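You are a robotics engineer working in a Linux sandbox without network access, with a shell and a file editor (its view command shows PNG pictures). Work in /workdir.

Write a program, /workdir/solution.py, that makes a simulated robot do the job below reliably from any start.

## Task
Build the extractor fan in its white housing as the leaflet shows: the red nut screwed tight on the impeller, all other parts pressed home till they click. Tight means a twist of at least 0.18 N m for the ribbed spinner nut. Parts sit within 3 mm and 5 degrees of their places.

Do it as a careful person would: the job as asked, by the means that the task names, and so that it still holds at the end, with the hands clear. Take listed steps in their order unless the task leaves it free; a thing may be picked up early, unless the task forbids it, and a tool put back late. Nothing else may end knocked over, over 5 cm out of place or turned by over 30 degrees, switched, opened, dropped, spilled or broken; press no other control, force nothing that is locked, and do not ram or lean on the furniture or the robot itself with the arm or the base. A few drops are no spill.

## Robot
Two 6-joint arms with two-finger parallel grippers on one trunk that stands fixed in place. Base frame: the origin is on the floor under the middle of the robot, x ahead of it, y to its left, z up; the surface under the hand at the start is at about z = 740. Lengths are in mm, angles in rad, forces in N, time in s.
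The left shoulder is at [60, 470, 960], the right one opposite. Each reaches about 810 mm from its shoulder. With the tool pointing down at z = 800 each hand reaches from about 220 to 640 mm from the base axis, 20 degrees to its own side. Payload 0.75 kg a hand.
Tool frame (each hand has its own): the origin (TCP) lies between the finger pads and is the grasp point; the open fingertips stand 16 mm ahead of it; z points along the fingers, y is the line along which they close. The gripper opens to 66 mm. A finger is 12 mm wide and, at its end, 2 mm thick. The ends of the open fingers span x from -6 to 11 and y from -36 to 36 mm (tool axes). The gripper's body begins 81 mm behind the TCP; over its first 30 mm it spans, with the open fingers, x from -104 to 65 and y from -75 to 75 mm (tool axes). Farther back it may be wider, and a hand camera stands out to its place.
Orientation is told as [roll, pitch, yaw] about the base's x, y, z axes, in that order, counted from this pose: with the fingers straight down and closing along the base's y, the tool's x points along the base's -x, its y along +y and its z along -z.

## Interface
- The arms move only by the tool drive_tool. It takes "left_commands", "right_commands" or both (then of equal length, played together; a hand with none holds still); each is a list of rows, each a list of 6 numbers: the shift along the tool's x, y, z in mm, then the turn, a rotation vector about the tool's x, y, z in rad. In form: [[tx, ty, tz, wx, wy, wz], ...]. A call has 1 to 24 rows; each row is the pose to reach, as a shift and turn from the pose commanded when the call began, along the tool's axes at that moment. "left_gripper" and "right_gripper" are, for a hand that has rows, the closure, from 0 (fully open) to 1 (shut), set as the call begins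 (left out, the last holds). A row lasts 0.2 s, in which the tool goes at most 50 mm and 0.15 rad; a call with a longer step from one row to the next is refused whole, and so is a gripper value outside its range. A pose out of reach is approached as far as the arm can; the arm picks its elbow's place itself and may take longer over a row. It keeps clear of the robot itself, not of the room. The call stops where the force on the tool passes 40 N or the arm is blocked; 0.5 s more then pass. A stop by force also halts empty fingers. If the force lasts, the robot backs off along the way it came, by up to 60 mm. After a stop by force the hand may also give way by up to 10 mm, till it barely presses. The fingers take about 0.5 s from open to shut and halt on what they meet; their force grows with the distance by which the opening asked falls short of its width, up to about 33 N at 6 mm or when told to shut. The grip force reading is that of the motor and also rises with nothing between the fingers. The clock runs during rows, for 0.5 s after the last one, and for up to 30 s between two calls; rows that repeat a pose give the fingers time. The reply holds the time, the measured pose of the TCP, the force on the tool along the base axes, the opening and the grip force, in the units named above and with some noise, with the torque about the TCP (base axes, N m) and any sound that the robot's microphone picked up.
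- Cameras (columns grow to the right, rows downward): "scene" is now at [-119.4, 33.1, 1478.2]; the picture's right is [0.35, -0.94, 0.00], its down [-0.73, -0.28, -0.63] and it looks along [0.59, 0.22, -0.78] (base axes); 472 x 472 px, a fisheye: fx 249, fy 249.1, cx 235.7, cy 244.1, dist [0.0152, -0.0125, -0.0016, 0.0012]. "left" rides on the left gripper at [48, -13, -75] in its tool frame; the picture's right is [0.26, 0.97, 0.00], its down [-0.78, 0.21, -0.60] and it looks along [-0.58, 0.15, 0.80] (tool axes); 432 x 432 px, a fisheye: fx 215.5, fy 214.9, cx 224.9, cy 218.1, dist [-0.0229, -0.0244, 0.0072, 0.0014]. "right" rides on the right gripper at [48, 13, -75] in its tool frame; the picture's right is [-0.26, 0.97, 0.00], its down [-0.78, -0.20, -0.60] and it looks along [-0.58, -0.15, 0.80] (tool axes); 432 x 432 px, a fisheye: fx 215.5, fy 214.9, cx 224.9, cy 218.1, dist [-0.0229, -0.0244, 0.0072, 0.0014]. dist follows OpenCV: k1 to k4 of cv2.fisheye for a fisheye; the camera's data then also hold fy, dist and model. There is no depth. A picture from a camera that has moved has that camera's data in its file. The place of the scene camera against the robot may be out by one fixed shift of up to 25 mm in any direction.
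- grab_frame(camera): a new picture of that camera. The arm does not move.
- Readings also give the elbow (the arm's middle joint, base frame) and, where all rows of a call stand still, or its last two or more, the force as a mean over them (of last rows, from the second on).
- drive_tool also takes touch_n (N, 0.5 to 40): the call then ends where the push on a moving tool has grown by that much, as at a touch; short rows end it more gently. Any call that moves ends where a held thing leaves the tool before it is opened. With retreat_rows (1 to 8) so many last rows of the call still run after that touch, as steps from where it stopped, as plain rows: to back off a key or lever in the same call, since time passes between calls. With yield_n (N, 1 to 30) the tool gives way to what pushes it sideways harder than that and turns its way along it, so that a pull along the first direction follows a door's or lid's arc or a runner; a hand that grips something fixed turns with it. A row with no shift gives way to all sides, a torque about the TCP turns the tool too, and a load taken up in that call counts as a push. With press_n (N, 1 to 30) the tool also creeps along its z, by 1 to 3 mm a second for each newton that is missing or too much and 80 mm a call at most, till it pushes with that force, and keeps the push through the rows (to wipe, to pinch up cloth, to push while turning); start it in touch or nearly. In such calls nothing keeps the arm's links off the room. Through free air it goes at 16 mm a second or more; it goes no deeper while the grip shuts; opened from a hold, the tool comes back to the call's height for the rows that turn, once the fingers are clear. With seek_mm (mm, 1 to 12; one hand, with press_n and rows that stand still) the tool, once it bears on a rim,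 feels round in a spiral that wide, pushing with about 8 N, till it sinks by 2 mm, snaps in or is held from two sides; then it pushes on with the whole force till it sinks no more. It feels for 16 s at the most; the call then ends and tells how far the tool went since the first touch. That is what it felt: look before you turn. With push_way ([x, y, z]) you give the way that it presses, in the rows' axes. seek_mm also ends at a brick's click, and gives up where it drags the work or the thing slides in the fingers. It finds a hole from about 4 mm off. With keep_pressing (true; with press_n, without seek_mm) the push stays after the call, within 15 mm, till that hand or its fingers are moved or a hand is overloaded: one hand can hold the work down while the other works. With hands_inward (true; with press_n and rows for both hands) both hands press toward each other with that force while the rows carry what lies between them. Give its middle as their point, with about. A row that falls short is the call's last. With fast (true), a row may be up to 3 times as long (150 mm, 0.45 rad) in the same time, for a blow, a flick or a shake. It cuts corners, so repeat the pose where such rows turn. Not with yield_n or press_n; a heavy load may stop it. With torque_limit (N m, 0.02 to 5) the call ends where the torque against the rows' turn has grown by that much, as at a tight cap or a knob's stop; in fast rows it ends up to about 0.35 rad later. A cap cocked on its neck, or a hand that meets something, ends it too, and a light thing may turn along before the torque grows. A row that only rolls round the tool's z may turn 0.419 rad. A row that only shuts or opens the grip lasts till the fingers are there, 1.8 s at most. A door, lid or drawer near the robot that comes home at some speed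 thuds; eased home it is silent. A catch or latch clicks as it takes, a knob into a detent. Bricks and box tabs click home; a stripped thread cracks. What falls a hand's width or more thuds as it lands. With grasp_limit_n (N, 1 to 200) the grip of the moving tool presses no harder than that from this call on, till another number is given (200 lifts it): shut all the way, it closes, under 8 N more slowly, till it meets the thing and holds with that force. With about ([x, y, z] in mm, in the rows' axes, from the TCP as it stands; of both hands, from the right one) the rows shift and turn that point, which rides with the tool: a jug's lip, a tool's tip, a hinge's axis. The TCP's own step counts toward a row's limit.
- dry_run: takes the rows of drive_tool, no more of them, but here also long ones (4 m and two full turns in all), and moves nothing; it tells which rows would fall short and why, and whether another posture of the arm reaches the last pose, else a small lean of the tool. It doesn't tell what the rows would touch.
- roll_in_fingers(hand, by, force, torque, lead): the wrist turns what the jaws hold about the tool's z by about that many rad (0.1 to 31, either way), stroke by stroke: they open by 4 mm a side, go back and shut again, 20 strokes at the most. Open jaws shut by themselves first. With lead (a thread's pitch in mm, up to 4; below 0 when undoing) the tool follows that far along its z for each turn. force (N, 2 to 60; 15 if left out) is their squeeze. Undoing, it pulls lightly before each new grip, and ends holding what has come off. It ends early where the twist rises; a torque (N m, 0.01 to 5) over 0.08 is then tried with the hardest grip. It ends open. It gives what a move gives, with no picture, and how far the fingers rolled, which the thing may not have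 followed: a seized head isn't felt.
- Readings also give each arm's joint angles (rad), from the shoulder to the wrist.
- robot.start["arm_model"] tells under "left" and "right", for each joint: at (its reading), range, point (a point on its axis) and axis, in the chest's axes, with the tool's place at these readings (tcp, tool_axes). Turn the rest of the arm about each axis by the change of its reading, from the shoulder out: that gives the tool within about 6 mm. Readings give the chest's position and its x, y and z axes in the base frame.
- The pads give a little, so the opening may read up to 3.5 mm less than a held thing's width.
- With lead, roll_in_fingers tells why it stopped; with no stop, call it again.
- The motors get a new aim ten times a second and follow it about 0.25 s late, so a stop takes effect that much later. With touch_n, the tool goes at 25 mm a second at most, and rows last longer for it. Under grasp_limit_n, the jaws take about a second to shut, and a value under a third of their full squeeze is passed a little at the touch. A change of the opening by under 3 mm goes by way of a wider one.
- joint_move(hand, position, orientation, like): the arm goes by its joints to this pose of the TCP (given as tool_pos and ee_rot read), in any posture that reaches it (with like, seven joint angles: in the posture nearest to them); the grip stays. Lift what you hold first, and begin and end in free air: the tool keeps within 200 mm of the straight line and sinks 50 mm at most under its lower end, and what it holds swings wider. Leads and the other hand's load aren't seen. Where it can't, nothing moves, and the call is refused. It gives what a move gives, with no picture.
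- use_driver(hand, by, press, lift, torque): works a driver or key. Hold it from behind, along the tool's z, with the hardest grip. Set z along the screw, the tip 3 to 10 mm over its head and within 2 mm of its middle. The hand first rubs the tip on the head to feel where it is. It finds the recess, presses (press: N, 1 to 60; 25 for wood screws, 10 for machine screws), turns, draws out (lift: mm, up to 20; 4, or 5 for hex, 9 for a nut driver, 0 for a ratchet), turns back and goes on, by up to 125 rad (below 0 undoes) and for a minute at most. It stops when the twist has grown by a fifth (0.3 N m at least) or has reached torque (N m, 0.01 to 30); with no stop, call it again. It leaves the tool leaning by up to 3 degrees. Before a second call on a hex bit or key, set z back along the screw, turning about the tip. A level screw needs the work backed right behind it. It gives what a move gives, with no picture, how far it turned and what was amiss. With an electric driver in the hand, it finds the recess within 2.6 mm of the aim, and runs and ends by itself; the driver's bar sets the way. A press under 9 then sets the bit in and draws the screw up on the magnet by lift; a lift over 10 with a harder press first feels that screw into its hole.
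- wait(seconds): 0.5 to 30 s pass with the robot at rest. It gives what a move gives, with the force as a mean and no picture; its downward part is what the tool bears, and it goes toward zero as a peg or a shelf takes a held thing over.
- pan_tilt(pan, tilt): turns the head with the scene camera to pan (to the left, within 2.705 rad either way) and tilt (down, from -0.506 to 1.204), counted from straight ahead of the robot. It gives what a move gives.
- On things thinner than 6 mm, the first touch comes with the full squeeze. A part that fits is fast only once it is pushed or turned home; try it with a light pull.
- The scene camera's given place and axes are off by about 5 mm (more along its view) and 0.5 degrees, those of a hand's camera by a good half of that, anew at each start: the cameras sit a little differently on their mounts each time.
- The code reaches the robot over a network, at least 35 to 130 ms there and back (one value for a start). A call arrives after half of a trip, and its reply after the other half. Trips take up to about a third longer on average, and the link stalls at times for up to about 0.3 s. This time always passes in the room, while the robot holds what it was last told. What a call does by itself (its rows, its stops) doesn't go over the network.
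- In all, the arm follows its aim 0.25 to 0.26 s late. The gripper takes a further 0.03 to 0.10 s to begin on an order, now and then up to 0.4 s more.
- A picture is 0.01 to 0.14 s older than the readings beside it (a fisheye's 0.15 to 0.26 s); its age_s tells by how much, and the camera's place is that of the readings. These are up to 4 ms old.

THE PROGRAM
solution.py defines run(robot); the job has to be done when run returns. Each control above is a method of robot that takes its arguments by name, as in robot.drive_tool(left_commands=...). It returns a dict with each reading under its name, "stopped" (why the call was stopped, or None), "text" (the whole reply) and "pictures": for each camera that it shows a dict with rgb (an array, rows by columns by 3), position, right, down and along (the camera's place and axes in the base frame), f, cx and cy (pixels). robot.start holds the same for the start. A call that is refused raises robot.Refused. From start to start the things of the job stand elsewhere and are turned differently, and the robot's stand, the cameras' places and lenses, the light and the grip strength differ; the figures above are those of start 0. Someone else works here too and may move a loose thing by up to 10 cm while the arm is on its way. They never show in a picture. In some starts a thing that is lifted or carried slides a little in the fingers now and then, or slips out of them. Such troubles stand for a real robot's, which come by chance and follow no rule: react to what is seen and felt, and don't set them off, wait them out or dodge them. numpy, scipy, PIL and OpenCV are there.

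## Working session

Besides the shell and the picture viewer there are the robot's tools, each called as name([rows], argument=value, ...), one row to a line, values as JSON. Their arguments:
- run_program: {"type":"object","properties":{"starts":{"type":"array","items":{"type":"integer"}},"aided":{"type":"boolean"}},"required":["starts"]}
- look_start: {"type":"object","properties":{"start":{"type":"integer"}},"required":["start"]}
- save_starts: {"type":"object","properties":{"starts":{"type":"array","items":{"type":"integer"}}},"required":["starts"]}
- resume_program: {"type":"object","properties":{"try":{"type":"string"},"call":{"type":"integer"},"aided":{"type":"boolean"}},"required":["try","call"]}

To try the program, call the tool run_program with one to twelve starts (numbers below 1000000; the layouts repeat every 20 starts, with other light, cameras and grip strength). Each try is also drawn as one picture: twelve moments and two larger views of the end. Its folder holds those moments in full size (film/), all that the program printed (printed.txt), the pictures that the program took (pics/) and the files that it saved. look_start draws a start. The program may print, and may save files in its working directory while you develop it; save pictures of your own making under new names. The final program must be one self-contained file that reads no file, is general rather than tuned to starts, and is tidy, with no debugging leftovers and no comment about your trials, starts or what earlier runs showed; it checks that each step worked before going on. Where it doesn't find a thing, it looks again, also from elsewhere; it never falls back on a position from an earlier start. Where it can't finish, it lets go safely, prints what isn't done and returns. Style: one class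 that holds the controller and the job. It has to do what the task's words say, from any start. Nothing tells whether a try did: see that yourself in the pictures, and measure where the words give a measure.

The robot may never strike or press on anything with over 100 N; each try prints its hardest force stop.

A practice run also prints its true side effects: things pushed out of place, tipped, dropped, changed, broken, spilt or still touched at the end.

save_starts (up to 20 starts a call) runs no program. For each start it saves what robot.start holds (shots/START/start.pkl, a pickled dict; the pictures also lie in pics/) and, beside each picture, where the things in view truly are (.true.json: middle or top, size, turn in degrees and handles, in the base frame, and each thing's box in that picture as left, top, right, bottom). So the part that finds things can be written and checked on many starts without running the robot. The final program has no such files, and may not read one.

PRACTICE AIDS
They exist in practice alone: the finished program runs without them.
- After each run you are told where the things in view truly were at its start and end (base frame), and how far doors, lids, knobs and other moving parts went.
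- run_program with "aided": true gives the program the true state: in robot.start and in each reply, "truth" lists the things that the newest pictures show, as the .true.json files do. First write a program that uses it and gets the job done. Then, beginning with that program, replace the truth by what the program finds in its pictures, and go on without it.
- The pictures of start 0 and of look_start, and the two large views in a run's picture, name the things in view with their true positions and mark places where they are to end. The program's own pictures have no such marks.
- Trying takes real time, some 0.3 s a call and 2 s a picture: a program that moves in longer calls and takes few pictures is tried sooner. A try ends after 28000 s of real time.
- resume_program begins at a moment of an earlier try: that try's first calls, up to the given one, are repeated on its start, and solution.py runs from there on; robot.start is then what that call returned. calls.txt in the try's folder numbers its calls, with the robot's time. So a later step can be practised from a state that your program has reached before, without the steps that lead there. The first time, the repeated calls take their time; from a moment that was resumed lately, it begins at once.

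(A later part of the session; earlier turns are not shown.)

```bash
cd /workdir && cat src/d_control.py
```

```text
class Setback(Exception):
    """A step went wrong in a way that a fresh attempt may mend."""


class FanBuilder:
    """Calibrates and drives the two soft arms, finds the parts and puts the fan together."""

    def __init__(self, robot):
        self.robot = robot
        self.catches = 0
        self.setbacks = 0
        self.cracked = False
        self.arms = {hand: Record(offset=np.zeros(6), mount=MOUNT[hand], trim=np.zeros((2, 6)), q=None, aim=None,
                                  part=None, held=None, then=None, gripped=0., unsure=True, surveys=0)
                     for hand in HANDS}
        self.housing = shift(575, 0, TABLE + PLATE)
        self.sightings = []
        self.places = {}
        self.stock = (0, 1, 2, 3, 4)
        self.seated = []
        self.done = []
        self.take_reading(robot.start)
        for arm in self.arms.values():
            arm.aim = arm.q.copy()

    # ------------------------------------------------------------ readings and true poses

    def call(self, control, **arguments):
        """Uses one of the robot's controls, and notes where the arms are and how many catches were heard to take."""
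        reply = getattr(self.robot, control)(**arguments)
        for line in reply['text'].splitlines():
            if line.startswith('heard'):
                self.catches = max(self.catches + len(re.findall('snap|click', line)) - line.count('pop'), 0)
                self.cracked |= 'crack' in line
        if control != 'grab_frame':
            self.take_reading(reply)
        return reply

    def take_reading(self, reply):
        """Works out the joint angles from the tool's pose and the coarser joint readings together."""
        self.reply = reply
        for hand, arm in self.arms.items():
            axes = Rotation.from_euler('xyz', reply[hand + '_ee_rot']).as_matrix() @ DOWN
            coarse = np.delete(reply[hand + '_joint angles'], 2) * [-SIDE[hand], 1, 1, -SIDE[hand], 1, -SIDE[hand]]
            q = solve(hand, pose(axes, reply[hand + '_tool_pos']), coarse)
            firmness = jacobian(hand, q) * np.repeat([.01, .5], 3)[:, None]
            arm.q = q + np.linalg.solve(firmness.T @ firmness + np.eye(6), coarse - q)
            arm.width = reply[hand + '_grip_width']

    def true_angles(self, hand, q, offset=None):
        return q + (self.arms[hand].offset if offset is None else offset) + SAG * weight_torque(hand, q)

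    def tool(self, hand):
        """Where the tool truly is."""
        return forward(hand, self.true_angles(hand, self.arms[hand].q))

    def motor_angles(self, hand, T, near=None):
        """The readings at which the tool truly has pose T, or comes nearest to it with the elbow still bent."""
        true = solve(hand, T, near)
        q = true - self.arms[hand].offset - SAG * weight_torque(hand, true)
        return q if q[2] > .41 else solve(hand, forward(hand, q), q, spare=3.5)

    def reachable(self, hand, T, bend=.25, elbow=.45):
        """Whether a pose lies well within the joints' ranges, with elbow and wrist far enough from straight."""
        q, spare = self.motor_angles(hand, T), np.array([.07, .015, .07, .07, .07, .07])
        return bool((q > LOWEST + spare).all() and (q < HIGHEST - spare).all()
                    and q[2] > elbow and q[4] > bend and abs(q[3]) < 2.4)

    def obstacles(self, ignore=()):
        """The convex bodies on the table, each with its pose."""
        found = [(MODELS[name].hull, T) for name, T in self.places.items() if name not in ignore]
        if 'housing' not in ignore:
            found += [(body, self.housing) for body in [HOUSING.hull] + HOUSING.posts + HOUSING.bodies]
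        return found

    def hand_bodies(self, hand):
        tool = self.tool(hand)
        return [(body, tool) for body in finger_bodies(self.arms[hand].width) + HAND_BODIES]

    def hand_and_load(self, hand):
        arm = self.arms[hand]
        return self.hand_bodies(hand) + ([(MODELS[arm.part].hull, self.tool(hand) @ arm.held)] if arm.part else [])

    def room(self, T, width, obstacles):
        """How far a hand at pose T stays from the table and from the obstacles."""
        return clearance(apply(T, hand_skin(round(width))), obstacles)

    # ------------------------------------------------------------ moving

    def send(self, hand, aims, width=None, **options):
        """Plays a list of joint aims, one a row, splitting steps that are too long. Tells whether all were played."""
        arm = self.arms[hand]
        path, waiting = [arm.aim], [np.clip(aim, LOWEST, HIGHEST) for aim in aims[::-1]]
        while waiting:
            step = to_twist(inverse(forward(hand, path[-1])) @ forward(hand, waiting[-1]))
            if norm(step[:3]) > 47 or norm(step[3:]) > .14:
                waiting.append((path[-1] + waiting[-1]) / 2)
            else:
                path.append(waiting.pop())
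        if width is not None:
            options[hand + '_gripper'] = float(np.clip(1 - width / OPENING, 0, 1))
        for first in range(1, len(path), 24):
            back, part = inverse(forward(hand, arm.aim)), path[first:first + 24]
            options[hand + '_commands'] = [to_twist(back @ forward(hand, aim)).tolist() for aim in part]
            stopped = self.call('drive_tool', **options)['stopped']
            arm.aim = arm.q + slack(hand, arm.q)[0] if stopped else part[-1]
            arm.unsure |= bool(stopped)
            if arm.part and width is None and arm.width < arm.gripped / 2:
                name, arm.part = arm.part, None
                self.places[name] = pose(None, [*(self.tool(hand) @ arm.held)[:2, 3], TABLE])
                raise Setback(f'the {name} slipped out of the fingers')
            if stopped:
                return False
        return True

    def aim_exactly(self, hand, aim):
        """Gives the joints an aim close by in absolute terms; rows only add to the last one, and stray a little."""
        arm, T = self.arms[hand], forward(hand, np.clip(aim, LOWEST, HIGHEST))
        try:
            reply = self.call('joint_move', hand=hand, position=T[:3, 3].tolist(), like=self.reply[hand + '_joint angles'],
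                              orientation=Rotation.from_matrix(T[:3, :3] @ DOWN).as_euler('xyz').tolist())
        except self.robot.Refused as reason:
            self.note('refused', reason)
            return self.send(hand, [aim] * 2)
        arm.unsure = bool(reply['stopped'])
        arm.aim = arm.q + slack(hand, arm.q)[0] if arm.unsure else np.clip(aim, LOWEST, HIGHEST)
        return not arm.unsure

    def follow(self, hand, path, width=None, force=None, rest=1, exact=False, **options):
        """Takes the joints along a path, leading each by what its friction needs.

        With `force` the hand also bears down by so many N on what it touches; `exact` is for one step in free air.
        """
        arm = self.arms[hand]
        start, last, aims = arm.q, arm.q, []
        for q in path:
            way = np.sign(q - last) * (abs(q - last) > 2e-4)
            middle, half = slack(hand, q)
            aims.append(q + middle + arm.trim[0] + way * (half + arm.trim[1]))
            if force:
                aims[-1] -= 1e-3 * force * jacobian(hand, q)[2] / STIFFNESS
            last = np.where(way != 0, q, last)
        done = self.aim_exactly(hand, aims[-1]) if exact else self.send(hand, aims + aims[-1:] * rest, width, **options)
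        if done and force is None:
            miss = np.clip(last - arm.q, -.01, .01) * abs(way) + .003 * way * (abs(arm.q - start) < 3e-4)
            gain = .12 * (1 if exact else ramp(arm.q[2], .6, 1.))
            arm.trim = np.clip(arm.trim + gain * miss * [np.ones(6), way], -.008, .008)
        return done

    def move(self, hand, goal, speed=20., **options):
        """Straight to a true pose, at `speed` mm a row."""
        start, q = self.tool(hand), self.arms[hand].q
        gap = to_twist(inverse(start) @ goal)
        rows = int(max(norm(gap[:3]) / speed, norm(gap[3:]) / (speed * .004))) + 1
        path = []
        for k in range(rows):
            q = self.motor_angles(hand, between(start, goal, (k + 1) / rows), q)
            path.append(q)
        return self.follow(hand, path, **options)

    def correction(self, hand, goal, point, within):
        """How far `point` (tool frame) is from where the goal has it, and a change of few joints that mends it."""
        now = self.tool(hand)
        miss = np.r_[apply(goal, point) - apply(now, point), to_twist(goal @ inverse(now))[3:]] / within
        slope = jacobian(hand, self.arms[hand].q)
        slope[:3] += np.cross(slope[3:].T, now[:3, :3] @ point).T
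        slope /= within[:, None]
        free = np.ones(6, bool)
        for _ in range(6):
            change = np.zeros(6)
            change[free] = np.linalg.solve(slope[:, free].T @ slope[:, free] + 300 * np.eye(free.sum()),
                                           slope[:, free].T @ miss)
            effect = np.where(free, abs(change) * norm(slope.T), np.inf)
            if effect.min() > .5 or free.sum() == 1:
                break
            free[effect.argmin()] = False
        return miss, change * free

    def settle(self, hand, goal, across=.6, along=1.5, turn=.012, point=TIP, tries=8):
        """Creeps till `point` (tool frame) is where the goal has it, within so much across and along the vertical.

        Gives the miss that is left, as a multiple of those bounds.
        """
        within = np.array([across, across, along, turn, turn, turn])
        for left in range(tries, -1, -1):
            miss, change = self.correction(hand, goal, point, within)
            if abs(miss).max() < 1 or not left or not self.follow(hand, [self.arms[hand].q + change], exact=True):
                break
        self.note('settled', hand, tries - left, miss * within * [1, 1, 1, 57, 57, 57])
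        return abs(miss).max()

    def way(self, hand, start, goal, speed):
        """A path by the joints between two true poses, never lower than the straight way."""
        first, last = self.motor_angles(hand, start, self.arms[hand].q), self.motor_angles(hand, goal)
        gap = to_twist(inverse(start) @ goal)
        rows = int(max(norm(gap[:3]) / speed, max(norm(gap[3:]), abs(last - first).max()) / (speed * .0035))) + 1
        path = []
        for part in np.linspace(0, 1, rows + 1):
            q = first + (last - first) * part
            T = forward(hand, self.true_angles(hand, q))
            sunk = start[2, 3] + (goal[2, 3] - start[2, 3]) * part - T[2, 3]
            path.append(self.motor_angles(hand, shift(z=sunk) @ T, q) if sunk > .5 else q)
        return path

    def go(self, hand, goal, width=None, speed=35., first=True):
        """Up, across and down to a true pose, as low as keeps the hand and its load clear of everything.

        A hand that goes `first` has the other one, if that is empty, make way.
        """
        arm, other, start = self.arms[hand], OTHER[hand], self.tool(hand)
        points = hand_skin(round(max(arm.width, width or 0)))
        if arm.part:
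            points = np.r_[points, apply(arm.held, skin([MODELS[arm.part].hull]))]
        first = first and not self.arms[other].part
        obstacles = self.obstacles() + ([] if first else self.hand_and_load(other))
        options = []
        for level in max(start[2, 3], goal[2, 3]) + np.r_[-abs((goal - start)[2, 3]):160:15]:
            ends = [shift(z=max(level - T[2, 3], 0)) @ T for T in (start, goal)]
            path = [forward(hand, self.true_angles(hand, q)) for q in self.way(hand, *ends, 25.)]
            options.append((min(clearance(apply(T, points), obstacles) for T in path), ends, path))
            if options[-1][0] > (19 if arm.part else 14):
                break
        room, ends, path = max(options, key=lambda option: option[0] - .02 * option[1][0][2, 3])
        if first and any(distance(body, at, apply(T, points)) < 16 for body, at in self.hand_bodies(other)
                         for T in path + [goal, shift(z=-20) @ goal]):
            self.rest(other)
        self.note('go', hand, room, ends[1][2, 3] - goal[2, 3], goal)
        free = ends[0][2, 3] == start[2, 3] or self.move(hand, ends[0], rest=0)
        free = free and self.follow(hand, self.way(hand, self.tool(hand), ends[1], speed), width)
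        if free and arm.unsure:
            self.aim_exactly(hand, arm.aim)
        if not (free and (ends[1][2, 3] == goal[2, 3] or self.move(hand, goal))):
            raise Setback(f'the {hand} arm was stopped on its way')

    def lift(self, hand, height, speed=20.):
        return self.move(hand, shift(z=height) @ self.tool(hand), speed)

    def rest(self, hand):
        """Takes a hand out of the way, to its own side."""
        goal = pose(leaning(-20 * SIDE[hand], 10), [400, 330 * SIDE[hand], 980])
        if norm((goal - self.tool(hand))[:3, 3]) > 20:
            self.go(hand, goal, None if self.arms[hand].part else OPENING, first=False)

    def set_jaws(self, hand, width, rows=3, **options):
        return self.send(hand, [self.arms[hand].aim] * rows, width, **options)

    def bear(self, hand, force=0., **options):
        """Stays in place and bears down with `force`; with none, all load is off the hand."""
        return self.follow(hand, [self.arms[hand].q], force=force, **options)
```

```bash
cd /workdir && cat src/e_seeing.py
```

```text
    # ------------------------------------------------------------ seeing and calibrating

    def look(self, hand):
        """A picture from a hand at rest, with the camera's true pose and both hands as things that hide others."""
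        arm = self.arms[hand]
        self.call('wait', seconds=.5)
        picture = make_picture(self.call('grab_frame', camera=hand)['pictures'][hand])
        picture.hand, picture.q = hand, arm.q.copy()
        picture.pose = self.tool(hand) @ arm.mount
        picture.blockers = [(body, T, 1.5) for body, T in self.hand_bodies(hand)[:2] + self.hand_bodies(OTHER[hand])]
        self.note('picture', picture)
        return picture

    def viewpoint(self, hand, target, distance, axes, below=0.):
        """The tool pose with these axes whose camera sees `target` from that far, `below` degrees under its axis."""
        camera = pose(axes) @ self.arms[hand].mount
        sight = rotation(np.radians(below) * axes[:, 1]) @ camera[:3, 2]
        return pose(axes, target - distance * sight - camera[:3, 3])

    def drawn_in(self, hand, goal):
        """A pose, shifted toward the shoulder as far as the arm needs it."""
        poses = [shift(*way * unit(SHOULDER[hand] - goal[:3, 3])[:2]) @ goal for way in range(0, 200, 5)]
        return next((T for T in poses if self.reachable(hand, T)), goal)

    def sight_housing(self, picture, rough):
        """Fits the housing in a picture and keeps the camera's pose against it for the calibration."""
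        T, loose = self.housing, np.array([30, 30, 30, .2, .2, .2])
        if rough:
            edges, pixels = slide_into_place(picture, HOUSING, T, 44, (-.1, -.05, 0, .05, .1), (.92, 1, 1.08))
            if pixels is None:
                return False
            T = pose_from_pixels(picture, edges.points, pixels, T, np.array([3, 3, 3, .006, .006, .006]))
        found = fit([picture], HOUSING, T, loose, (10, 7, 5, 3, 2, 2) if rough else (6, 4, 2.5, 2))
        self.note('housing', picture.hand, found.share, found.count)
        if found.share < .45 or found.count < 80:
            return False
        noise = np.linalg.inv(found.information + np.diag(loose ** -2)) + np.diag([.2] * 3 + [.001] * 3) ** 2
        self.sightings.append(Record(hand=picture.hand, q=picture.q, seen=inverse(picture.pose) @ found.pose,
                                     whiten=np.linalg.cholesky(np.linalg.inv(noise)).T))
        return True

    def calibrate(self):
        """Fits joint offsets, camera mounts and the housing's pose to all sightings."""
        spread = np.r_[30, 30, 4, .05, np.tile([.03, .02, .04, .08, .08, .08, 2, 2, 2, .006, .006, .006], 2)]
        sagged = [self.true_angles(s.hand, s.q, 0.) for s in self.sightings]

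        def unpack(x):
            housing = pose(rot_z(x[3]), x[:3] + [575, 0, TABLE + PLATE])
            return housing, {hand: (x[at:at + 6], MOUNT[hand] @ from_twist(x[at + 6:at + 12]))
                             for hand, at in zip(HANDS, (4, 16))}

        def errors(x):
            housing, arms = unpack(x)
            return np.array([s.whiten @ to_twist(inverse(forward(s.hand, q + arms[s.hand][0]) @ arms[s.hand][1] @ s.seen)
                                                 @ housing) for s, q in zip(self.sightings, sagged)])

        x, trust = np.zeros(len(spread)), np.ones(len(self.sightings))
        for turn in range(6):
            error = errors(x)
            slope = np.stack([(errors(x + nudge) - error) * 1e3 for nudge in np.diag(spread) * 1e-3], -1)
            if turn > 1:
                trust = 1 / np.sqrt(1 + norm(error) ** 2 / 25)
            slope = (slope * trust[:, None, None]).reshape(-1, len(x))
            pull = slope.T @ (error * trust[:, None]).ravel() + x / spread
            x = x - spread * np.linalg.solve(slope.T @ slope + np.eye(len(x)), pull)
        self.housing, arms = unpack(x)
        for hand, arm in self.arms.items():
            arm.offset, arm.mount = arms[hand]
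        self.note('calibrated', x[:4], np.degrees(x[4:10]), x[10:13], np.degrees(x[16:22]), x[22:25], norm(error))

    def learn_arms(self):
        """Looks at the housing from many sides with each hand, and calibrates on that."""
        views = ((40, 20, 0, 300), (5, 15, 10, 260), (40, 25, 0, 190), (75, 20, -10, 230), (40, 5, -25, 220),
                 (10, 30, 0, 170), (45, 35, 20, 210), (70, 10, 15, 190), (35, 10, 0, 170))
        for hand in HANDS:
            self.aim_exactly(hand, self.arms[hand].aim)
            self.rest(hand)
        for hand in HANDS:
            side = SIDE[hand]
            for number, (heading, lean, sway, distance) in enumerate(views):
                goal = self.viewpoint(hand, self.housing[:3, 3], distance, leaning(-side * heading, lean, side * sway))
                goal[2, 3] = max(goal[2, 3], TABLE + PLATE + 70)
                self.follow(hand, self.way(hand, self.tool(hand), self.drawn_in(hand, goal), 35.))
                if self.sight_housing(self.look(hand), rough=number < 5):
                    self.calibrate()
            self.rest(hand)
            if sum(sighting.hand == hand for sighting in self.sightings) < 5:
                raise Setback(f'the {hand} camera did not find the housing')

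    # ------------------------------------------------------------ finding things

    def model(self, name):
        return stand_model(self.stock) if name == 'stand' else MODELS[name]

    def hiders(self, ignore=()):
        """What may hide a part from a camera."""
        return [(body, T, 1.) for name, T in self.places.items() if name not in ignore
                for body in self.model(name).bodies or self.model(name).pieces]

    def pieces(self, ignore=()):
        """The obstacles, with the stand and the cover in their true, open shapes."""
        return [(HOUSING.hull, self.housing)] + [(body, T) for name, T in self.places.items() if name not in ignore
                                                 for body in getattr(self.model(name), 'pieces', [MODELS[name].hull])]

    def spot(self, pictures, name, places):
        """Searches these places on the table for a thing; notes where it is, if the pictures leave no doubt.

        After a setback it may also have fallen over.
        """
        model = self.model(name)
        for picture in pictures:
            if picture.classes is None:
                picture.blockers = picture.blockers + [(HOUSING.hull, self.housing, 3.)]
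                picture.classes = colour_classes(picture, TABLE)
        for other, T in self.places.items():
            places = places[norm(places[:, :2] - T[:2, 3]) > (45 if other == 'impeller' else 20)]
        yaws = np.arange(-6, 6) * np.pi / 12 if model.period == np.pi else [0]
        falls = FALLS.get(name, []) if self.setbacks else []
        candidates = []
        for score, T in search(pictures, model.marks[::2] if falls and name == 'motor' else model.marks, places, yaws):
            starts = [T @ start for start in model.starts]
            starts += [laid(model, turn[:3, :3] @ axes, T[:3, 3]) for axes in falls
                       for turn in (model.starts if axes is UPSIDE_DOWN else turns(16, 2 * np.pi))]
            fits = [self.refine(pictures, name, start, (8, 6, 4, 2.5, 1.5), rise=1.) for start in starts]
            found = max(fits, key=lambda option: option.count * option.share * badge_weight(pictures, name, option.pose))
            self.note('spot', name, score, found.share, found.count, found.pose, found.pose[:3, 2], sorted({(round(f.count * f.share*badge_weight(pictures, name, f.pose)), *np.round(f.pose[:3, 2]).astype(int)) for f in fits})[::-1][:4] if falls else '')
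            if (score > .6 and convincing(name, found)
                    or any(convincing(name, self.refine([picture], name, found.pose)) for picture in pictures)):
                candidates.append((score * found.share ** 2, found.pose))
        if candidates:
            self.places[name] = max(candidates, key=lambda candidate: candidate[0])[1]
        return bool(candidates)

    def refine(self, pictures, name, T, reaches=(5, 3, 2, 1.5), rise=2.):
        """Fits a loose part. On the table it lies square, or leans if upside down on its knobs; elsewhere anyhow."""
        if name in SLATS:
            return fit_stray(pictures, T, [(body, at, 0.) for body, at in self.pieces([name])], reaches)
        model, vertical = self.model(name), abs(T[2, :3]).round()
        if raised(name, T):
            return fit(pictures, model, T, np.array([5, 5, 5, .3, .3, .3 * (model.period > 0)]), reaches, self.hiders([name]))
        leaning_over = .2 * (T[2, 2] < -.9 and model.period > 0)
        spread = np.r_[np.where(vertical, rise, 6), np.where(vertical, .3 * (model.period > 0 or not vertical[2]), leaning_over)]
        return fit(pictures, model, T, spread, reaches, self.hiders([name]), shift(z=TABLE - foot(model, T)) @ T)

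    def survey(self, hand, names):
        """Looks over one side of the table from above, each time from other places."""
        side, pictures = SIDE[hand], []
        inward, turn = ((0, 0), (120, -15), (60, 15))[self.arms[hand].surveys % 3]
        self.arms[hand].surveys += 1
        for y, z, heading, lean in ((375, 980, 10, -10), (225, 980, 10, -10), (300, 1020, 40, 10), (375, 1020, 70, 10)):
            goal = pose(leaning(-side * (heading + turn), lean), [500 - inward, side * (y - inward), z])
            self.go(hand, self.drawn_in(hand, goal), OPENING)
            pictures.append(self.look(hand))
        for name in names:
            self.spot(pictures, name, grid(np.arange(240, 880, 4.), np.arange(-100, 580, 4.) * side, TABLE))

    def view(self, hand, place, nearest, turn, leans, below):
        """A picture of a place from `nearest` mm or as much more as the hand needs, `turn` degrees off the arm's way."""
        goals = [self.viewpoint(hand, place, far, leaning(bearing(hand, place) + turn, lean), below)
                 for far in range(nearest, 331, 30) for lean in leans]
        goals = [T for T in goals if self.reachable(hand, T) and len(leans) > 1] + [self.drawn_in(hand, T) for T in goals]
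        self.go(hand, next((T for T in goals if self.room(T, OPENING, self.obstacles()) > 20), goals[-1]), OPENING)
        return self.look(hand)

    def look_around(self, name, closely=False):
        """Looks for a thing about where it was last seen, or `closely` at its sides. Tells whether it was found."""
        place, nearest = np.r_[self.places[name][:2, 3], TABLE], 180 if closely else 300 if name == 'cover' else 240
        hand = min(HANDS, key=lambda option: norm(place - SHOULDER[option]) + 1e3 * bool(self.arms[option].part))
        views = ((-50, 20, 10), (0, 5, 16), (50, 20, 10)) if closely else ((-15, 5, 16), (20, 5, 16))
        pictures = [self.view(hand, place, nearest, turn, [lean], below) for turn, lean, below in views]
        del self.places[name]
        around = np.arange(-10, 11) * 3. if closely else np.arange(-45, 46) * 3.
        return self.spot(pictures, name, grid(place[0] + around, place[1] + around, TABLE))

    def look_on_housing(self, name):
        """Looks for a small part that has dropped onto the housing or the impeller. Tells whether it was found."""
        model, around = MODELS[name], np.arange(-90, 91, 3.)
        pictures = [self.view(JOBS[name].hand, self.housing[:3, 3], 180, turn, range(lean, 55, 8), 25)
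                    for turn, lean in ((-60, 26), (0, 2), (60, 26))]
        for picture in pictures:
            self.align(picture, self.hiders())
            picture.classes = colour_classes(picture, TABLE)
        places = np.concatenate([grid(around, around, height) for height in (-10, 0)])
        for score, T in search(pictures, model.marks[:1], apply(self.housing, places[norm(places[:, :2]) > 22]), [0]):
            fits = [self.refine(pictures, name, turned(T, axes, apply(T, middle(model))), (8, 6, 4, 2.5, 1.5))
                    for axes in Rotation.create_group('I').as_matrix()]
            found = max(fits, key=lambda option: option.count * option.share * badge_weight(pictures, name, option.pose))
            self.note('onhousing', name, score, found.share, found.count, found.pose, found.pose[:3, 2])
            if convincing(name, found, 1.5):
                self.places[name] = found.pose
                return True

    def locate(self, name):
        """Finds a loose thing: near where it was, or else anywhere; and how it lies, if it may have fallen."""
        if name in SLATS:
            return self.find_slat(name)
        if name in self.places and raised(name, self.places[name]):
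            del self.places[name]
        if name in self.places:
            self.look_around(name)
        if name not in self.places and name in SMALL and self.setbacks and self.look_on_housing(name):
            return
        for hand in HANDS[::1 if name in ('motor', 'impeller', 'stand') else -1]:
            if name not in self.places:
                self.survey(hand, [name])
        if name in self.places and name in FALLS and self.setbacks:
            self.look_around(name, closely=True)
        if name not in self.places:
            raise Setback(f'the {name} was not found')

    def align(self, picture, blockers):
        """Corrects a picture's camera pose by what it shows of the housing, or of the cover on it."""
        model = MODELS['cover'] if 'cover' in self.seated else HOUSING
        found = fit([picture], model, self.housing, np.array([1, 1, 1, .004, .004, .004]), (5, 3, 2, 1.5), blockers)
        self.note('align', picture.hand, found.share, found.count, to_twist(inverse(self.housing) @ found.pose) * [1, 1, 1, 57, 57, 57])
        if found.count > 40:
            picture.pose = self.housing @ inverse(found.pose) @ picture.pose

    def watch(self, hand, target, busy):
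        """Brings a hand to where its camera sees `target`, clear of the other hand at the poses `busy`."""
        worker = self.arms[OTHER[hand]]
        others = [(body, T) for T in busy for body in finger_bodies(OPENING) + HAND_BODIES] + self.obstacles()
        others += [(MODELS[worker.part].hull, T @ worker.held) for T in busy if worker.part]
        views = product((170, 200, 230, 270), np.roll((60, 75, 45, 90, 30), -2 * self.setbacks), (37, 45, 30, 20))
        for distance, heading, lean in views:
            goal = self.viewpoint(hand, target, distance, leaning(-SIDE[hand] * heading, lean), 12)
            if self.reachable(hand, goal) and self.room(goal, OPENING, others) > 22:
                self.note('watch', hand, distance, heading, lean)
                self.go(hand, goal, OPENING, first=False)
                return self.bear(hand)
        self.rest(hand)

    def measure(self, name, likely, cameras, spread, others=(), reaches=(8, 5, 3, 2, 1.5)):
        """Fits a part near one of its `likely` poses, or of the `others`, as seen against the housing; or None."""
        model, T = MODELS[name], likely[0]
        pictures = [self.look(camera) for camera in cameras]
        hiders = self.hiders([name, 'cover'])
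        for picture in pictures:
            self.align(picture, [(model.hull, T, 2.)] + hiders)
        if 'cover' in self.seated:
            hiders += [(tooth, self.housing, 0.) for tooth in MODELS['cover'].teeth]
        spread = np.array(spread) * [1, 1, 1, 1, 1, model.period > 0]
        fits = [fit(pictures, model, guess, spread, reaches, hiders) for guess in (*likely, *others)]
        found = fits[np.argmax([option.count * option.share * (1.2 if k < len(likely) else 1) for k, option in enumerate(fits)])]
        self.note('measure', name, found.share, found.count, to_twist(inverse(T) @ found.pose) * [1, 1, 1, 57, 57, 57],
                  inverse(self.housing) @ found.pose, [int(f.count * f.share) for f in fits])
        return found.pose if convincing(name, found, .8 if name == 'cover' else 1) else None

    def measure_held(self, hand, cameras=HANDS):
        """Finds how a part sits in the fingers, in which it may have slid or turned."""
        arm = self.arms[hand]
        self.bear(hand)
        tool = self.tool(hand)
        slat = arm.part in SLATS
        slides = [shift(z=z) @ tool @ pose(rot_y(angle), TIP - rot_y(angle) @ TIP) @ arm.held @ shift(y=y)
                  for z, angle, y in product((0, -5, 5)[:2 + slat], (0, -.11, .11, -.24, .24)[:3 + 2 * slat], (0, -9, 9)[:1 + 2 * slat])][1:]
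        spread = [1, 4, 3, .06, .003, .006] if slat else [4, 4, 4, .06, .06, .06]
        likely = [tool @ arm.held @ shift(x) for x in ((0, -1.5, 1.5) if slat else (0,))]
        found = self.measure(arm.part, likely, cameras, spread, slides)
        if found is not None:
            arm.held = inverse(self.tool(hand)) @ found
        return found is not None
```

```bash
cd /workdir && cat src/f_handling.py
```

```text
    # ------------------------------------------------------------ picking up and putting down

    def plan_grip(self, hand, name, fitting):
        """The best grip on a part where it stands, and with `fitting` one that serves at its seat too; or None."""
        job, place = JOBS[name], self.places[name]
        obstacles, toward = self.obstacles([name]), bearing(hand, place[:3, 3])
        square = MODELS[name].period == np.pi
        sides, leans = [(0, job.across)], job.leans
        if not fitting:
            leans += tuple(lean for lean in (35, 50, 28, 56, 20, 62) if lean not in leans)
            sides += [(90, np.ptp(MODELS[name].hull.corners[:, 0]))] * (name in ('timer', 'switch'))
        if square:
            headings = [(toward + wrap(np.degrees(yaw_of(place)) + side - toward, 180) + turn, side, across, abs(turn))
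                        for side, across in sides for turn in range(-27, 28, 3) if abs(turn) < 7 or not fitting]
        else:
            headings = [(toward + turn, 0, job.across, abs(turn) / 25) for turn in range(-90, 91, 10)]
        options = []
        for (heading, side, across, cost), (rank, lean), spare in product(headings, enumerate(leans), (34, 18)):
            facing = pose(rot_z(np.radians(heading)), place[:3, 3])
            goal = pose(leaning(heading, lean), apply(facing, job.corner) - leaning(heading, lean) @ TIP)
            if self.reachable(hand, goal):
                grip = Record(hand=hand, goal=goal, across=across, width=min(across + spare, OPENING), fitting=fitting,
                              then=None, held=inverse(goal) @ (facing @ pose(rot_z(np.radians(side))) if square else place))
                room = self.room(goal, grip.width, obstacles)
                if room > 0:
                    options.append((cost + side / 4 + rank - spare / 10 - 4 * min(room, 9), grip))
        return next((grip for _, grip in sorted(options, key=lambda option: option[0])
                     if not fitting or self.seat_for(hand, name, grip.held) is not None), None)

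    def plan_rescue(self, hand, name):
        """A grip on a fallen part, with the pose to put it down in; or None.

        That pose is upright if a quarter turn of the hand can do it, else on its side with its top toward the arm.
        """
        model, place, obstacles = MODELS[name], self.places[name], self.obstacles([name])
        if not model.period:
            place = place @ pose(rot_z(np.arctan2(-place[2, 0], place[2, 1])))
        centre, leans, grips = apply(place, middle(model)), (50, -40, 42, -32, 30, 15, 0, -15, 56, 62), []
        floor, room = (self.housing[2, 3] - 2, -1) if raised(name, place) else (TABLE, 3)
        for askew, lean, axis, way in product((0, 12, -12, 24, -24), leans, range(3), (90, -90)):
            across = np.ptp(model.hull.corners[:, axis])
            if abs(place[2, axis]) < .5 and across < 50:
                square = leaning(np.degrees(np.arctan2(place[1, axis], place[0, axis])) + way, lean)
                rise = max(-7 if lean < 55 else -2.5, floor + 2.5 - centre[2]) + 6.5 * abs(square[2, 0])
                aligned = pose(square, centre - square @ [3.5, 0, TIP[2] - rise / square[2, 2]])
                grip = Record(hand=hand, goal=turned(aligned, rot_z(np.radians(askew)), centre), across=across,
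                              width=min(across + 24, OPENING), fitting=False, held=inverse(aligned) @ place)
                if self.reachable(hand, grip.goal) and self.room(grip.goal, grip.width, obstacles) > room:
                    grips.append(grip)
        spots = sorted(self.free_spots(hand, name), key=lambda spot: abs(norm(spot - SHOULDER[hand]) - 500))[:4]
        for standing, grip, spot, lean in product((True, False), grips, spots, leans):
            for turn in sorted(range(-180, 180, 20), key=abs):
                axes = leaning(bearing(hand, spot) + turn, lean) @ grip.held[:3, :3]
                handy = abs(axes[2]).max() > .95 > abs(axes[2, 2]) and axes[:, 2] @ unit(SHOULDER[hand] - spot) > .3
                if upright(axes) if standing else handy:
                    grip.then = laid(model, axes, spot)
                    if self.suits(hand, name, grip.then @ inverse(grip.held), grip.across):
                        return grip

    def pose_for(self, hand, name, held, place, ignore=()):
        """A held part's pose at a place, turned so that the arm reaches it best and has room there; or None."""
        heading = heading_of(pose(held[:3, :3].T))
        askew = heading * (MODELS[name].period == np.pi)
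        for turn in sorted(range(72, -73, -12), key=lambda option: abs(wrap(option - askew, 180))):
            T = pose(rot_z(np.radians(bearing(hand, place) + turn - heading)), place)
            if self.suits(hand, name, T @ inverse(held), JOBS[name].across, ignore):
                return T

    def suits(self, hand, name, tool, across, ignore=()):
        """Whether the hand reaches this pose easily and can let go of the part there."""
        obstacles = self.obstacles([name, 'motor', 'impeller', *ignore])
        return (self.reachable(hand, tool, bend=.3) and self.reachable(hand, shift(z=30) @ tool)
                and self.room(tool, min(across + JOBS[name].play, OPENING), obstacles) > 1)

    def seat_for(self, hand, name, held):
        """A held part's pose in the fan, or None if the hand can't put it there with this grip."""
        seat = self.housing @ shift(*JOBS[name].seat)
        if MODELS[name].period != np.pi:
            return self.pose_for(hand, name, held, seat[:3, 3], ['housing'] * (JOBS[name].seat[2] < 0))
        if self.suits(hand, name, seat @ inverse(held), JOBS[name].across):
            return seat

    def close_in(self, hand, name, goal, width, heights):
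        """Takes the hand down by stages to a grip on a loose thing, with an eye on that.

        Gives the grip as corrected on the way, or None if the thing is not where it was thought to be or the hand
        did not get there.
        """
        planned, pictures = self.places[name], []
        self.go(hand, shift(z=heights[0]) @ goal, OPENING)
        for height in heights[1:]:
            pictures.append(self.look(hand))
            found = self.refine(pictures, name, self.places[name], (8, 5, 3, 2, 1.5)[len(pictures) > 1:]).pose
            newest = self.refine(pictures[-1:], name, found)
            self.note('near', name, newest.share, newest.count, norm((newest.pose - found)[:3, 3]), found)
            shaded = (name == 'stand' or raised(name, found)) and len(pictures) > 1
            if not convincing(name, newest, .5 if shaded else 1) and not (name in SMALL and shaded) or norm((newest.pose - found)[:3, 3]) > 4 + 4 * (name in SLATS):
                self.lift(hand, 70 - height)
                return self.locate(name)
            self.places[name] = found
            change = shift(*(found - planned)[:3, 3]) if name == 'impeller' else found @ inverse(planned)
            if norm((change @ goal - goal)[:3, 3]) > 12 or abs(yaw_of(change)) > .1:
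                self.lift(hand, 70 - height)
                return None
            if height:
                self.move(hand, shift(z=height) @ change @ goal, width=width)
        if self.settle(hand, change @ goal, across=1., along=1., turn=.017) < 3:
            return change @ goal
        self.lift(hand, 70)

    def pick(self, name, grip):
        """Grips a part where it is. Tells whether it is in the fingers."""
        hand, arm = grip.hand, self.arms[grip.hand]
        goal = self.close_in(hand, name, grip.goal, grip.width, (70, 30, 6, 0))
        if goal is None:
            return False
        self.bear(hand, width=grip.across + 10, rest=0)
        if raised(name, self.places[name]):
            self.set_jaws(hand, 0, 5, grasp_limit_n=7)
        self.set_jaws(hand, 0, 3, grasp_limit_n=200)
        self.note('gripped', name, arm.width)
        if not (-5 if grip.fitting else -grip.across / 2) < arm.width - grip.across < (1 if grip.fitting else 14):
            self.set_jaws(hand, grip.width)
            self.lift(hand, 60)
            self.locate(name)
            return False
        place = self.places.pop(name)
        arm.part, arm.gripped, arm.then = name, arm.width, grip.then
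        arm.held = inverse(self.tool(hand)) @ (place if name == 'impeller' else goal @ grip.held)
        arm.held[1, 3] = grip.held[1, 3]
        return True

    def best_grip(self, name):
        """A grip on a part where it is, if possible one that serves at its seat too; or None."""
        hand = JOBS[name].hand
        if name not in self.places:
            return None
        if not upright(self.places[name]) or raised(name, self.places[name]):
            return self.plan_rescue(hand, name) or self.plan_rescue(OTHER[hand], name)
        return (self.plan_grip(hand, name, True) or self.plan_grip(hand, name, False)
                or self.plan_grip(OTHER[hand], name, False))

    def make_room(self, name):
        """Sets aside a loose part that keeps the hands from this one."""
        for other in [part for part in JOBS if part in self.places and part not in self.seated + [name]]:
            place = self.places.pop(other)
            helps = self.best_grip(name)
            self.places[other] = place
            grip = helps and self.best_grip(other)
            if grip and self.pick(other, grip):
                return self.put_down(grip.hand)

    def fetch(self, name):
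        """Takes a part in the hand that fits it, by way of a handier place if need be. Gives its seat."""
        arm = self.arms[JOBS[name].hand]
        if self.setbacks and not any(option.part for option in self.arms.values()):
            self.locate(name)
        for _ in range(10):
            seat = self.seat_for(JOBS[name].hand, name, arm.held) if arm.part == name and arm.then is None else None
            if seat is not None:
                return seat
            for hand in HANDS:
                if self.arms[hand].part:
                    self.put_down(hand)
            grip = self.best_grip(name)
            if not grip:
                self.locate(name)
                grip = self.best_grip(name)
            if not grip:
                self.make_room(name)
            elif self.pick(name, grip) and not grip.fitting:
                self.put_down(grip.hand)
        raise Setback(f'the {name} could not be picked up')

    def release(self, hand):
        """Lets go of the held part where it is, and lifts the hand off it.

        A tipped slat is wedged in its slots and would pry the cover up if the hand's weight came off it first.
        """
        arm = self.arms[hand]
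        self.bear(hand, 2.5 * (arm.part in SLATS))
        name, arm.part = arm.part, None
        self.places[name] = self.tool(hand) @ arm.held
        self.set_jaws(hand, min(arm.gripped + JOBS[name].play, OPENING))
        self.lift(hand, 35)

    def free_spots(self, hand, name):
        """Places on the table with room for a part, first those that both hands reach."""
        needed, obstacles = min(norm(MODELS[name].hull.corners[:, :2]).max() + 40, 135), self.obstacles([name])
        spots = grid((350, 380, 410, 320), np.array([0, 40, -40, 80, -80, 140, 200, 280]) * SIDE[hand], TABLE)
        return [spot for spot in spots if min(distance(body, T, spot[None] + [0, 0, 10]) for body, T in obstacles) > needed]

    def free_place(self, hand):
        """A pose in which the hand can stand its part on the table; or None."""
        arm = self.arms[hand]
        places = (self.pose_for(hand, arm.part, arm.held, spot) for spot in self.free_spots(hand, arm.part))
        return next((place for place in places if place is not None), None)

    def put_down(self, hand):
        """Stands the held part on a free spot; or puts it where it was meant to go next, and sees how it lies then."""
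        arm = self.arms[hand]
        name, place = arm.part, self.free_place(hand) if arm.then is None else arm.then
        if place is None:
            raise Setback(f'there is no room to put the {name} down')
        self.go(hand, shift(z=25) @ place @ inverse(arm.held), speed=25)
        self.approach(hand, place, 5, within=2.)
        self.lower(hand, place, -4, 2., step=2.)
        self.release(hand)
        self.places[name] = place
        if arm.then is not None:
            self.locate(name)

    # ------------------------------------------------------------ putting in

    def offset(self, hand, seat):
        """How far the held part is from its seat, along the base's axes."""
        return (self.tool(hand) @ self.arms[hand].held - seat)[:3, 3]

    def step_to(self, hand, part, force=None):
        """One short move that takes the held part to a pose, bearing down with `force` if that is given."""
        arm = self.arms[hand]
        return self.follow(hand, [self.motor_angles(hand, part @ inverse(arm.held), arm.q)], force=force)

    def approach(self, hand, seat, height, within=.7, point=(0, 0, 0)):
        """Brings the held part down, or up, to `height` above its seat, and lines a `point` of it up there."""
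        arm = self.arms[hand]
        if self.offset(hand, seat)[2] > height + 9:
            self.move(hand, shift(z=height + 6) @ seat @ inverse(arm.held), speed=10)
        self.step_to(hand, shift(z=height + .4 * max(self.offset(hand, seat)[2] - height, 0)) @ seat)
        if self.settle(hand, shift(z=height) @ seat @ inverse(arm.held), within, point=apply(arm.held, point)) > 5:
            self.lift(hand, 20, 6)
            raise Setback(f'the {hand} hand did not line up')

    def lower(self, hand, seat, until, limit, force=0., step=3., enough=0.):
        """Lowers the held part toward its seat till it is at height `until` or bears `limit` N.

        With `enough`, it goes on after a click till it bears that much, and under load it does not steer sideways.
        """
        height, catches = self.offset(hand, seat)[2], self.catches
        for _ in range(40):
            if self.catches > catches:
                limit = min(limit, enough)
            if height < until or (self.catches > catches and not enough):
                break
            aside = self.offset(hand, seat)[:2] * bool(enough and force > 4)
            moved = self.step_to(hand, shift(*aside, height - (step if force < 6 else 1)) @ seat, force)
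            before, height = height, self.offset(hand, seat)[2]
            self.note('lower', force, self.offset(hand, seat), self.arms[hand].width)
            if not moved:
                break
            if before - height < .3 * step:
                if force >= limit:
                    break
                force = min(force + max(2.5, force / 4), limit)
            elif before - height > .8 * step:
                force = max(force - 2.5, 0)
        return height

    def swung(self, hand, T, way):
        """Pose T after the arm's waist has swung it so many mm to the left."""
        return turned(T, rot_z(way / norm((T[:3, 3] - SHOULDER[hand])[:2])), SHOULDER[hand])

    def sweep(self, hand, seat, start, until, pull=21):
        """Draws the held part, bearing lightly, from `start` mm beside its seat across it, till it sinks or has passed.

        Only the waist turns for this: it is the softest joint, so the part stays where its seat catches it.
        """
        catches, aside = self.catches, self.swung(hand, seat, np.sign(start))[:3, 3] - seat[:3, 3]
        for way in np.sign(start) * np.arange(0, -pull - 1, -3):
            place = self.offset(hand, seat)
            self.note('sweep', way, place)
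            if place[2] < until or place @ aside < -3 or self.catches > catches:
                break
            self.step_to(hand, shift(z=place[2] - 2) @ self.swung(hand, seat, way), 2.5)

    def present(self, hand, seat):
        """Holds the part over its seat, where both cameras measure it."""
        arm = self.arms[hand]
        height = JOBS[arm.part].hover
        hover = shift(z=height) @ seat @ inverse(arm.held)
        self.go(hand, hover, speed=25)
        self.watch(OTHER[hand], apply(seat, [0, 0, height]), [shift(z=z) @ hover for z in (-height, 0, 20, 40)])
        self.settle(hand, hover, across=2, along=3, turn=.03, tries=3)
        if not self.measure_held(hand):
            arm.then = self.free_place(hand) if self.setbacks else None
            raise Setback(f'the {arm.part} was not seen in the fingers')

    def insert(self, hand, seat):
        """Feels the held part past the rim of its seat and pushes it home."""
        name = self.arms[hand].part
        job, outward = JOBS[name], unit((seat[:3, 3] - SHOULDER[hand]) * [1, 1, 0])
        entered = job.rim - 5
        for out, aside in ((0, 0), (0, 2), (1.3, 2), (-1.3, 2), (0, -2), (2.4, 2), (-2.4, 2)):
            aim, catches = shift(*out * outward) @ seat, self.catches
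            self.approach(hand, self.swung(hand, aim, aside), job.rim + 3)
            self.lower(hand, self.swung(hand, aim, aside), entered, 2.5, step=2.5)
            if aside and self.catches <= catches:
                self.sweep(hand, aim, aside, entered)
            if self.catches <= catches:
                self.lower(hand, aim, entered, min(job.limit, 8), 2.5)
            if self.catches <= catches and self.offset(hand, seat)[2] < job.rim - 1:
                self.lower(hand, aim, -6, job.limit, 2.5)
            if self.offset(hand, seat)[2] < (3.5 if name == 'impeller' else entered + (3 if self.catches > catches else 1)):
                return
        self.lift(hand, job.hover - self.offset(hand, seat)[2], 6)
        raise Setback(f'the {name} did not go into its seat')

    def press(self, name, limit, drag=0):
        """Presses on a seated part with the shut fingers, and draws it `drag` mm to the left meanwhile.

        A narrow top is pressed with the sloping side of the fingertips, which needs less exact an aim.
        """
        job = JOBS[name]
        hand, narrow = 'right' if name in SLATS else job.hand, job.across < 10
        point = apply(self.places[name], job.button)
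        axes = leaning(bearing(hand, point), 55) if narrow else leaning(bearing(hand, point) + 20 * SIDE[hand], 42)
        point += narrow * (4 * unit(axes[:, 2] * [1, 1, 0]) - [0, 0, 1])
        goal, seat = pose(axes, point - axes @ TIP), pose(None, point)
        self.go(hand, shift(z=25) @ goal, 0)
        self.arms[hand].held = inverse(goal) @ seat
        self.approach(hand, seat, 11 if drag else 5, within=1.)
        self.lower(hand, seat, -6, limit, enough=FIRMLY)
        for way in steps(0, drag, 3) if drag else ():
            self.step_to(hand, shift(y=way, z=self.offset(hand, seat)[2] - 1) @ seat, limit)
        self.bear(hand)
        self.lift(hand, 25)

    def press_hub(self, limit):
        """Presses the motor home by the impeller's hub, since a push on the nut does not work its catch."""
        hand, seat = JOBS['nut'].hand, shift(z=-1.5) @ self.housing
        axes = leaning(bearing(hand, seat[:3, 3]), 46)
        goal = pose(axes, seat[:3, 3] - axes @ TIP)
        self.go(hand, shift(z=45) @ goal, 40)
        self.arms[hand].held = inverse(goal) @ seat
        self.approach(hand, seat, 5, within=1.)
        self.bear(hand, 0., width=0, grasp_limit_n=2)
        self.lower(hand, seat, -6, limit, step=2.)
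        self.bear(hand, width=40)
        self.lift(hand, 45)

    def press_home(self, name):
        """Presses a part, and any that may have come loose meanwhile, till all catches have been heard to take.

        A click may also pass unheard: a slat that is seen to be down is home when no press brings another.
        """
        wanted = sum(part not in ('impeller', 'nut') for part in self.seated)
        suspects = [part for part in self.seated[::-1] if part not in ('impeller', 'nut')]
        if 'cover' in self.seated:
            suspects = list(dict.fromkeys([name, 'cover'] + suspects[:suspects.index('cover')]))
        for limit, part in product((10., 16.), suspects):
            if self.catches < wanted and part == 'motor' and 'impeller' in self.seated:
                self.press_hub(limit)
            elif self.catches < wanted:
                self.press(part, 10. if part in SLATS else limit)
        if self.catches < wanted and not (name in SLATS and self.slat_is_down(name)):
            raise Setback(f'the {name} did not click home')
        self.catches = wanted
```

```bash
cd /workdir && cat src/g_job.py src/i_build.py
```

```text
    # ------------------------------------------------------------ the nut

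    def nut_grip(self, hand, turn, height=2.):
        """The tool pose around the nut on the shaft, `turn` degrees off the arm's own direction."""
        axis = apply(self.places['nut'], [0, 0, height])
        axes = leaning(bearing(hand, axis) + turn, 48)
        return pose(axes, axis + 4 * unit(axes[:, 2] * [1, 1, 0]) - axes @ TIP)

    def grip_height(self, hand):
        """How far the fingertips are above the nut's foot."""
        return apply(self.tool(hand), TIP)[2] - self.places['nut'][2, 3]

    def nut_turn(self, hand):
        """By how many degrees the hand is turned off the arm's own direction to the nut."""
        return heading_of(self.tool(hand)) - bearing(hand, self.housing[:3, 3])

    def swing(self, hand, poses, **options):
        """Takes the hand through a row of true poses."""
        path = [self.arms[hand].q]
        for T in poses:
            path.append(self.motor_angles(hand, T, path[-1]))
        return self.follow(hand, path[1:], **options)

    def watch_nut(self, hand):
        """Brings the other hand to where it sees the nut and is out of the way of the strokes."""
        self.watch(OTHER[hand], self.places['nut'][:3, 3],
                   [shift(z=z) @ self.nut_grip(hand, turn) for turn in (-42, -20, 0, 38) for z in (0, 25)])

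    def surround_nut(self, hand, turn, height=2., within=2.):
        """Brings the open jaws to both sides of the nut on the shaft. Tells whether they are there."""
        goal = self.nut_grip(hand, turn, height)
        if norm(apply(self.tool(hand), TIP) - apply(goal, TIP)) > 14 or self.arms[hand].width < 30:
            self.go(hand, shift(z=25) @ goal, 40)
            self.move(hand, goal, 8)
        else:
            self.swing(hand, [self.nut_grip(hand, angle, height) for angle in steps(self.nut_turn(hand), turn, 8.5)])
        return self.settle(hand, goal, within, within, .04, tries=5) < 2 / within

    def turn_nut(self, hand, firm):
        """Grips the nut, turns it on and lets go. Tells whether the fingers kept to it, clear of the impeller.

        The hand bears down meanwhile, for a slight pull to the side is enough to unseat the motor.
        """
        arm, kept = self.arms[hand], False
        self.bear(hand, 1., width=0, grasp_limit_n=7.5)
        if -1.5 < self.grip_height(hand) < 5.5:
            if firm:
                self.set_jaws(hand, 0, 2, grasp_limit_n=200)
            start, axis = self.tool(hand), self.housing[:3, 3]
            angles = steps(0, (-30 if firm else -38) - self.nut_turn(hand), 3.5 if firm else 5.5)
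            self.swing(hand, [turned(start, rot_z(np.radians(angle)), axis) for angle in angles],
                       force=6.5 if firm else 2.)
            kept = arm.width > 21 and self.grip_height(hand) > -.8
        self.note('stroke', firm, kept, arm.width, apply(self.tool(hand), TIP) - self.places['nut'][:3, 3], self.catches, _nut(self) if firm else '')
        if firm or arm.unsure:
            self.bear(hand, width=35)
        else:
            self.set_jaws(hand, 35, 1)
        if arm.unsure:
            self.aim_exactly(hand, arm.aim)
        return kept

    def light_stroke(self, hand):
        self.press_home('nut')
        if self.surround_nut(hand, 38):
            self.turn_nut(hand, firm=False)

    def firm_stroke(self, hand):
        """One short stroke with the full grip. Tells whether the nut withstood it, so that the whole rotor turned."""
        self.press_home('nut')
        if not self.surround_nut(hand, 10, height=3.2, within=1.2):
            return False
        before = self.blade_angle(hand)
        kept = self.turn_nut(hand, firm=True)
        gone = (before - self.blade_angle(hand) + .12) % MODELS['impeller'].period - .12
        self.note('blades', np.degrees(gone))
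        return kept and gone > .1

    def blade_angle(self, hand):
        """The turn of the impeller on the shaft, or NaN if it isn't seen."""
        guesses = [self.places['impeller'] @ turn for turn in turns(8, MODELS['impeller'].period)]
        found = self.measure('impeller', guesses[:1], [hand], [.7, .7, .7, 0, 0, .3], guesses[1:])
        return np.nan if found is None else yaw_of(found)

    def start_nut(self, hand, seat):
        """Stands the held nut on the shaft, with a grip so light that it finds its own way, and starts the thread."""
        self.approach(hand, seat, 18, 1.)
        self.set_jaws(hand, 0, 3, grasp_limit_n=1.5)
        self.measure_held(hand)
        self.arms[hand].part, self.places['nut'] = None, shift(z=7.5) @ seat
        self.settle(hand, shift(z=14.5) @ seat @ inverse(self.arms[hand].held), .5, 2., point=self.arms[hand].held[:3, 3])
        for _ in range(3):
            self.lower(hand, seat, 6.5, 0, step=1.5)
        self.watch_nut(hand)
        self.turn_nut(hand, firm=False)

    def nut_height(self, hand):
        """Measures how far the nut on the shaft still stands off the impeller."""
        seat, last = self.housing @ shift(*JOBS['nut'].seat), self.places['nut']
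        for _ in range(2):
            found = self.measure('nut', [last], HANDS, [1.5, 1.5, 3, .02, .02, 0], [shift(z=-3) @ last])
            if found is not None and norm((found - seat)[:2, 3]) < 3.5:
                self.places['nut'] = shift(z=max((found - seat)[2, 3], 0)) @ seat
                return (found - seat)[2, 3]
            self.lift(hand, 20)
        self.seated.remove('nut')
        raise Setback('the nut is not on the shaft')

    def tighten_nut(self, hand):
        """Runs the nut down the shaft with light strokes, then pulls it tight with firm ones.

        The motor yields in its seat at about 0.25 N m, well above the twist that the nut needs. So the nut is tight
        once several firm strokes have turned the whole rotor instead of the nut.
        """
        if self.setbacks:
            self.watch_nut(hand)
            self.surround_nut(hand, 0)
        before, height = np.inf, self.nut_height(hand)
        while height > 1.3:
            if height > before - .15:
                raise Setback('the nut does not run down the shaft')
            for _ in range(int(np.clip((height - .7) / STROKE, 4, 10))):
                self.light_stroke(hand)
                self.places['nut'] = shift(z=-.9 * STROKE) @ self.places['nut']
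            before, height = height, self.nut_height(hand)
        self.note('checkpoint', 'nutdown')
        self.places['nut'] = self.housing @ shift(*JOBS['nut'].seat)
        for _ in range(int(max(height, 0) / STROKE) + 2):
            self.light_stroke(hand)
        withstood = 0
        for _ in range(24):
            if withstood < 5 and not self.cracked:
                withstood += self.firm_stroke(hand)
        tight = withstood == 5 and not self.cracked and self.nut_height(hand) < 1.5
        self.lift(hand, 35)
        self.press_hub(10.)
        if not tight or self.catches > 1:
            raise Setback('the nut is not tight')

    # ------------------------------------------------------------ the job

    def fit_part(self, name):
        """Puts one part in and makes it fast, going on from wherever an earlier attempt left off."""
        hand = JOBS[name].hand
        if name not in self.seated:
            if name in SLATS:
                self.fit_slat(name)
            else:
                seat = self.fetch(name)
                self.present(hand, seat)
                if name == 'nut':
                    self.start_nut(hand, seat)
                else:
                    self.insert(hand, seat)
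                    self.release(hand)
                    self.places[name] = self.housing @ shift(*JOBS[name].seat)
            self.seated.append(name)
            self.note('checkpoint', name.split()[0] + 'in')
        if name == 'nut':
            self.tighten_nut(hand)
        elif name in ('capacitor', 'timer', 'switch') + SLATS:
            self.press(name, 10. if name in SLATS else FIRMLY)
        if name == SLATS[-1]:
            self.press('cover', FIRMLY)
        self.press_home(name)

    def fit_all(self):
        """Fits the parts in the leaflet's order, each with a few attempts."""
        for name in JOBS:
            self.setbacks = 0
            while name not in self.done:
                try:
                    self.fit_part(name)
                    self.done.append(name)
                    self.note('RESULT', name, self.catches)
                    self.note('checkpoint', name.split()[0])
                except (Setback, self.robot.Refused) as reason:
                    self.note('Setback', reason)
                    self.setbacks += 1
                    if self.setbacks > 4:
                        raise
                    print(f'Trying again: {reason}.')

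    def withdraw(self):
        """Sets down whatever is still held and takes both hands clear of the work."""
        for hand, arm in self.arms.items():
            with suppress(Setback, self.robot.Refused):
                if arm.part:
                    self.put_down(hand)
            with suppress(Setback, self.robot.Refused):
                self.rest(hand)

    def build(self):
        try:
            self.learn_arms()
            self.survey('right', ('cover', 'nut', 'capacitor', 'timer', 'switch'))
            self.rest('right')
            self.survey('left', ('stand', 'impeller', 'motor'))
            self.note('checkpoint', 'survey')
            self.fit_all()
            print('The fan is built.')
        except (Setback, self.robot.Refused) as reason:
            print(f'Stopped: {reason}. Not done:', ', '.join(name for name in JOBS if name not in self.done))
        self.withdraw()
```

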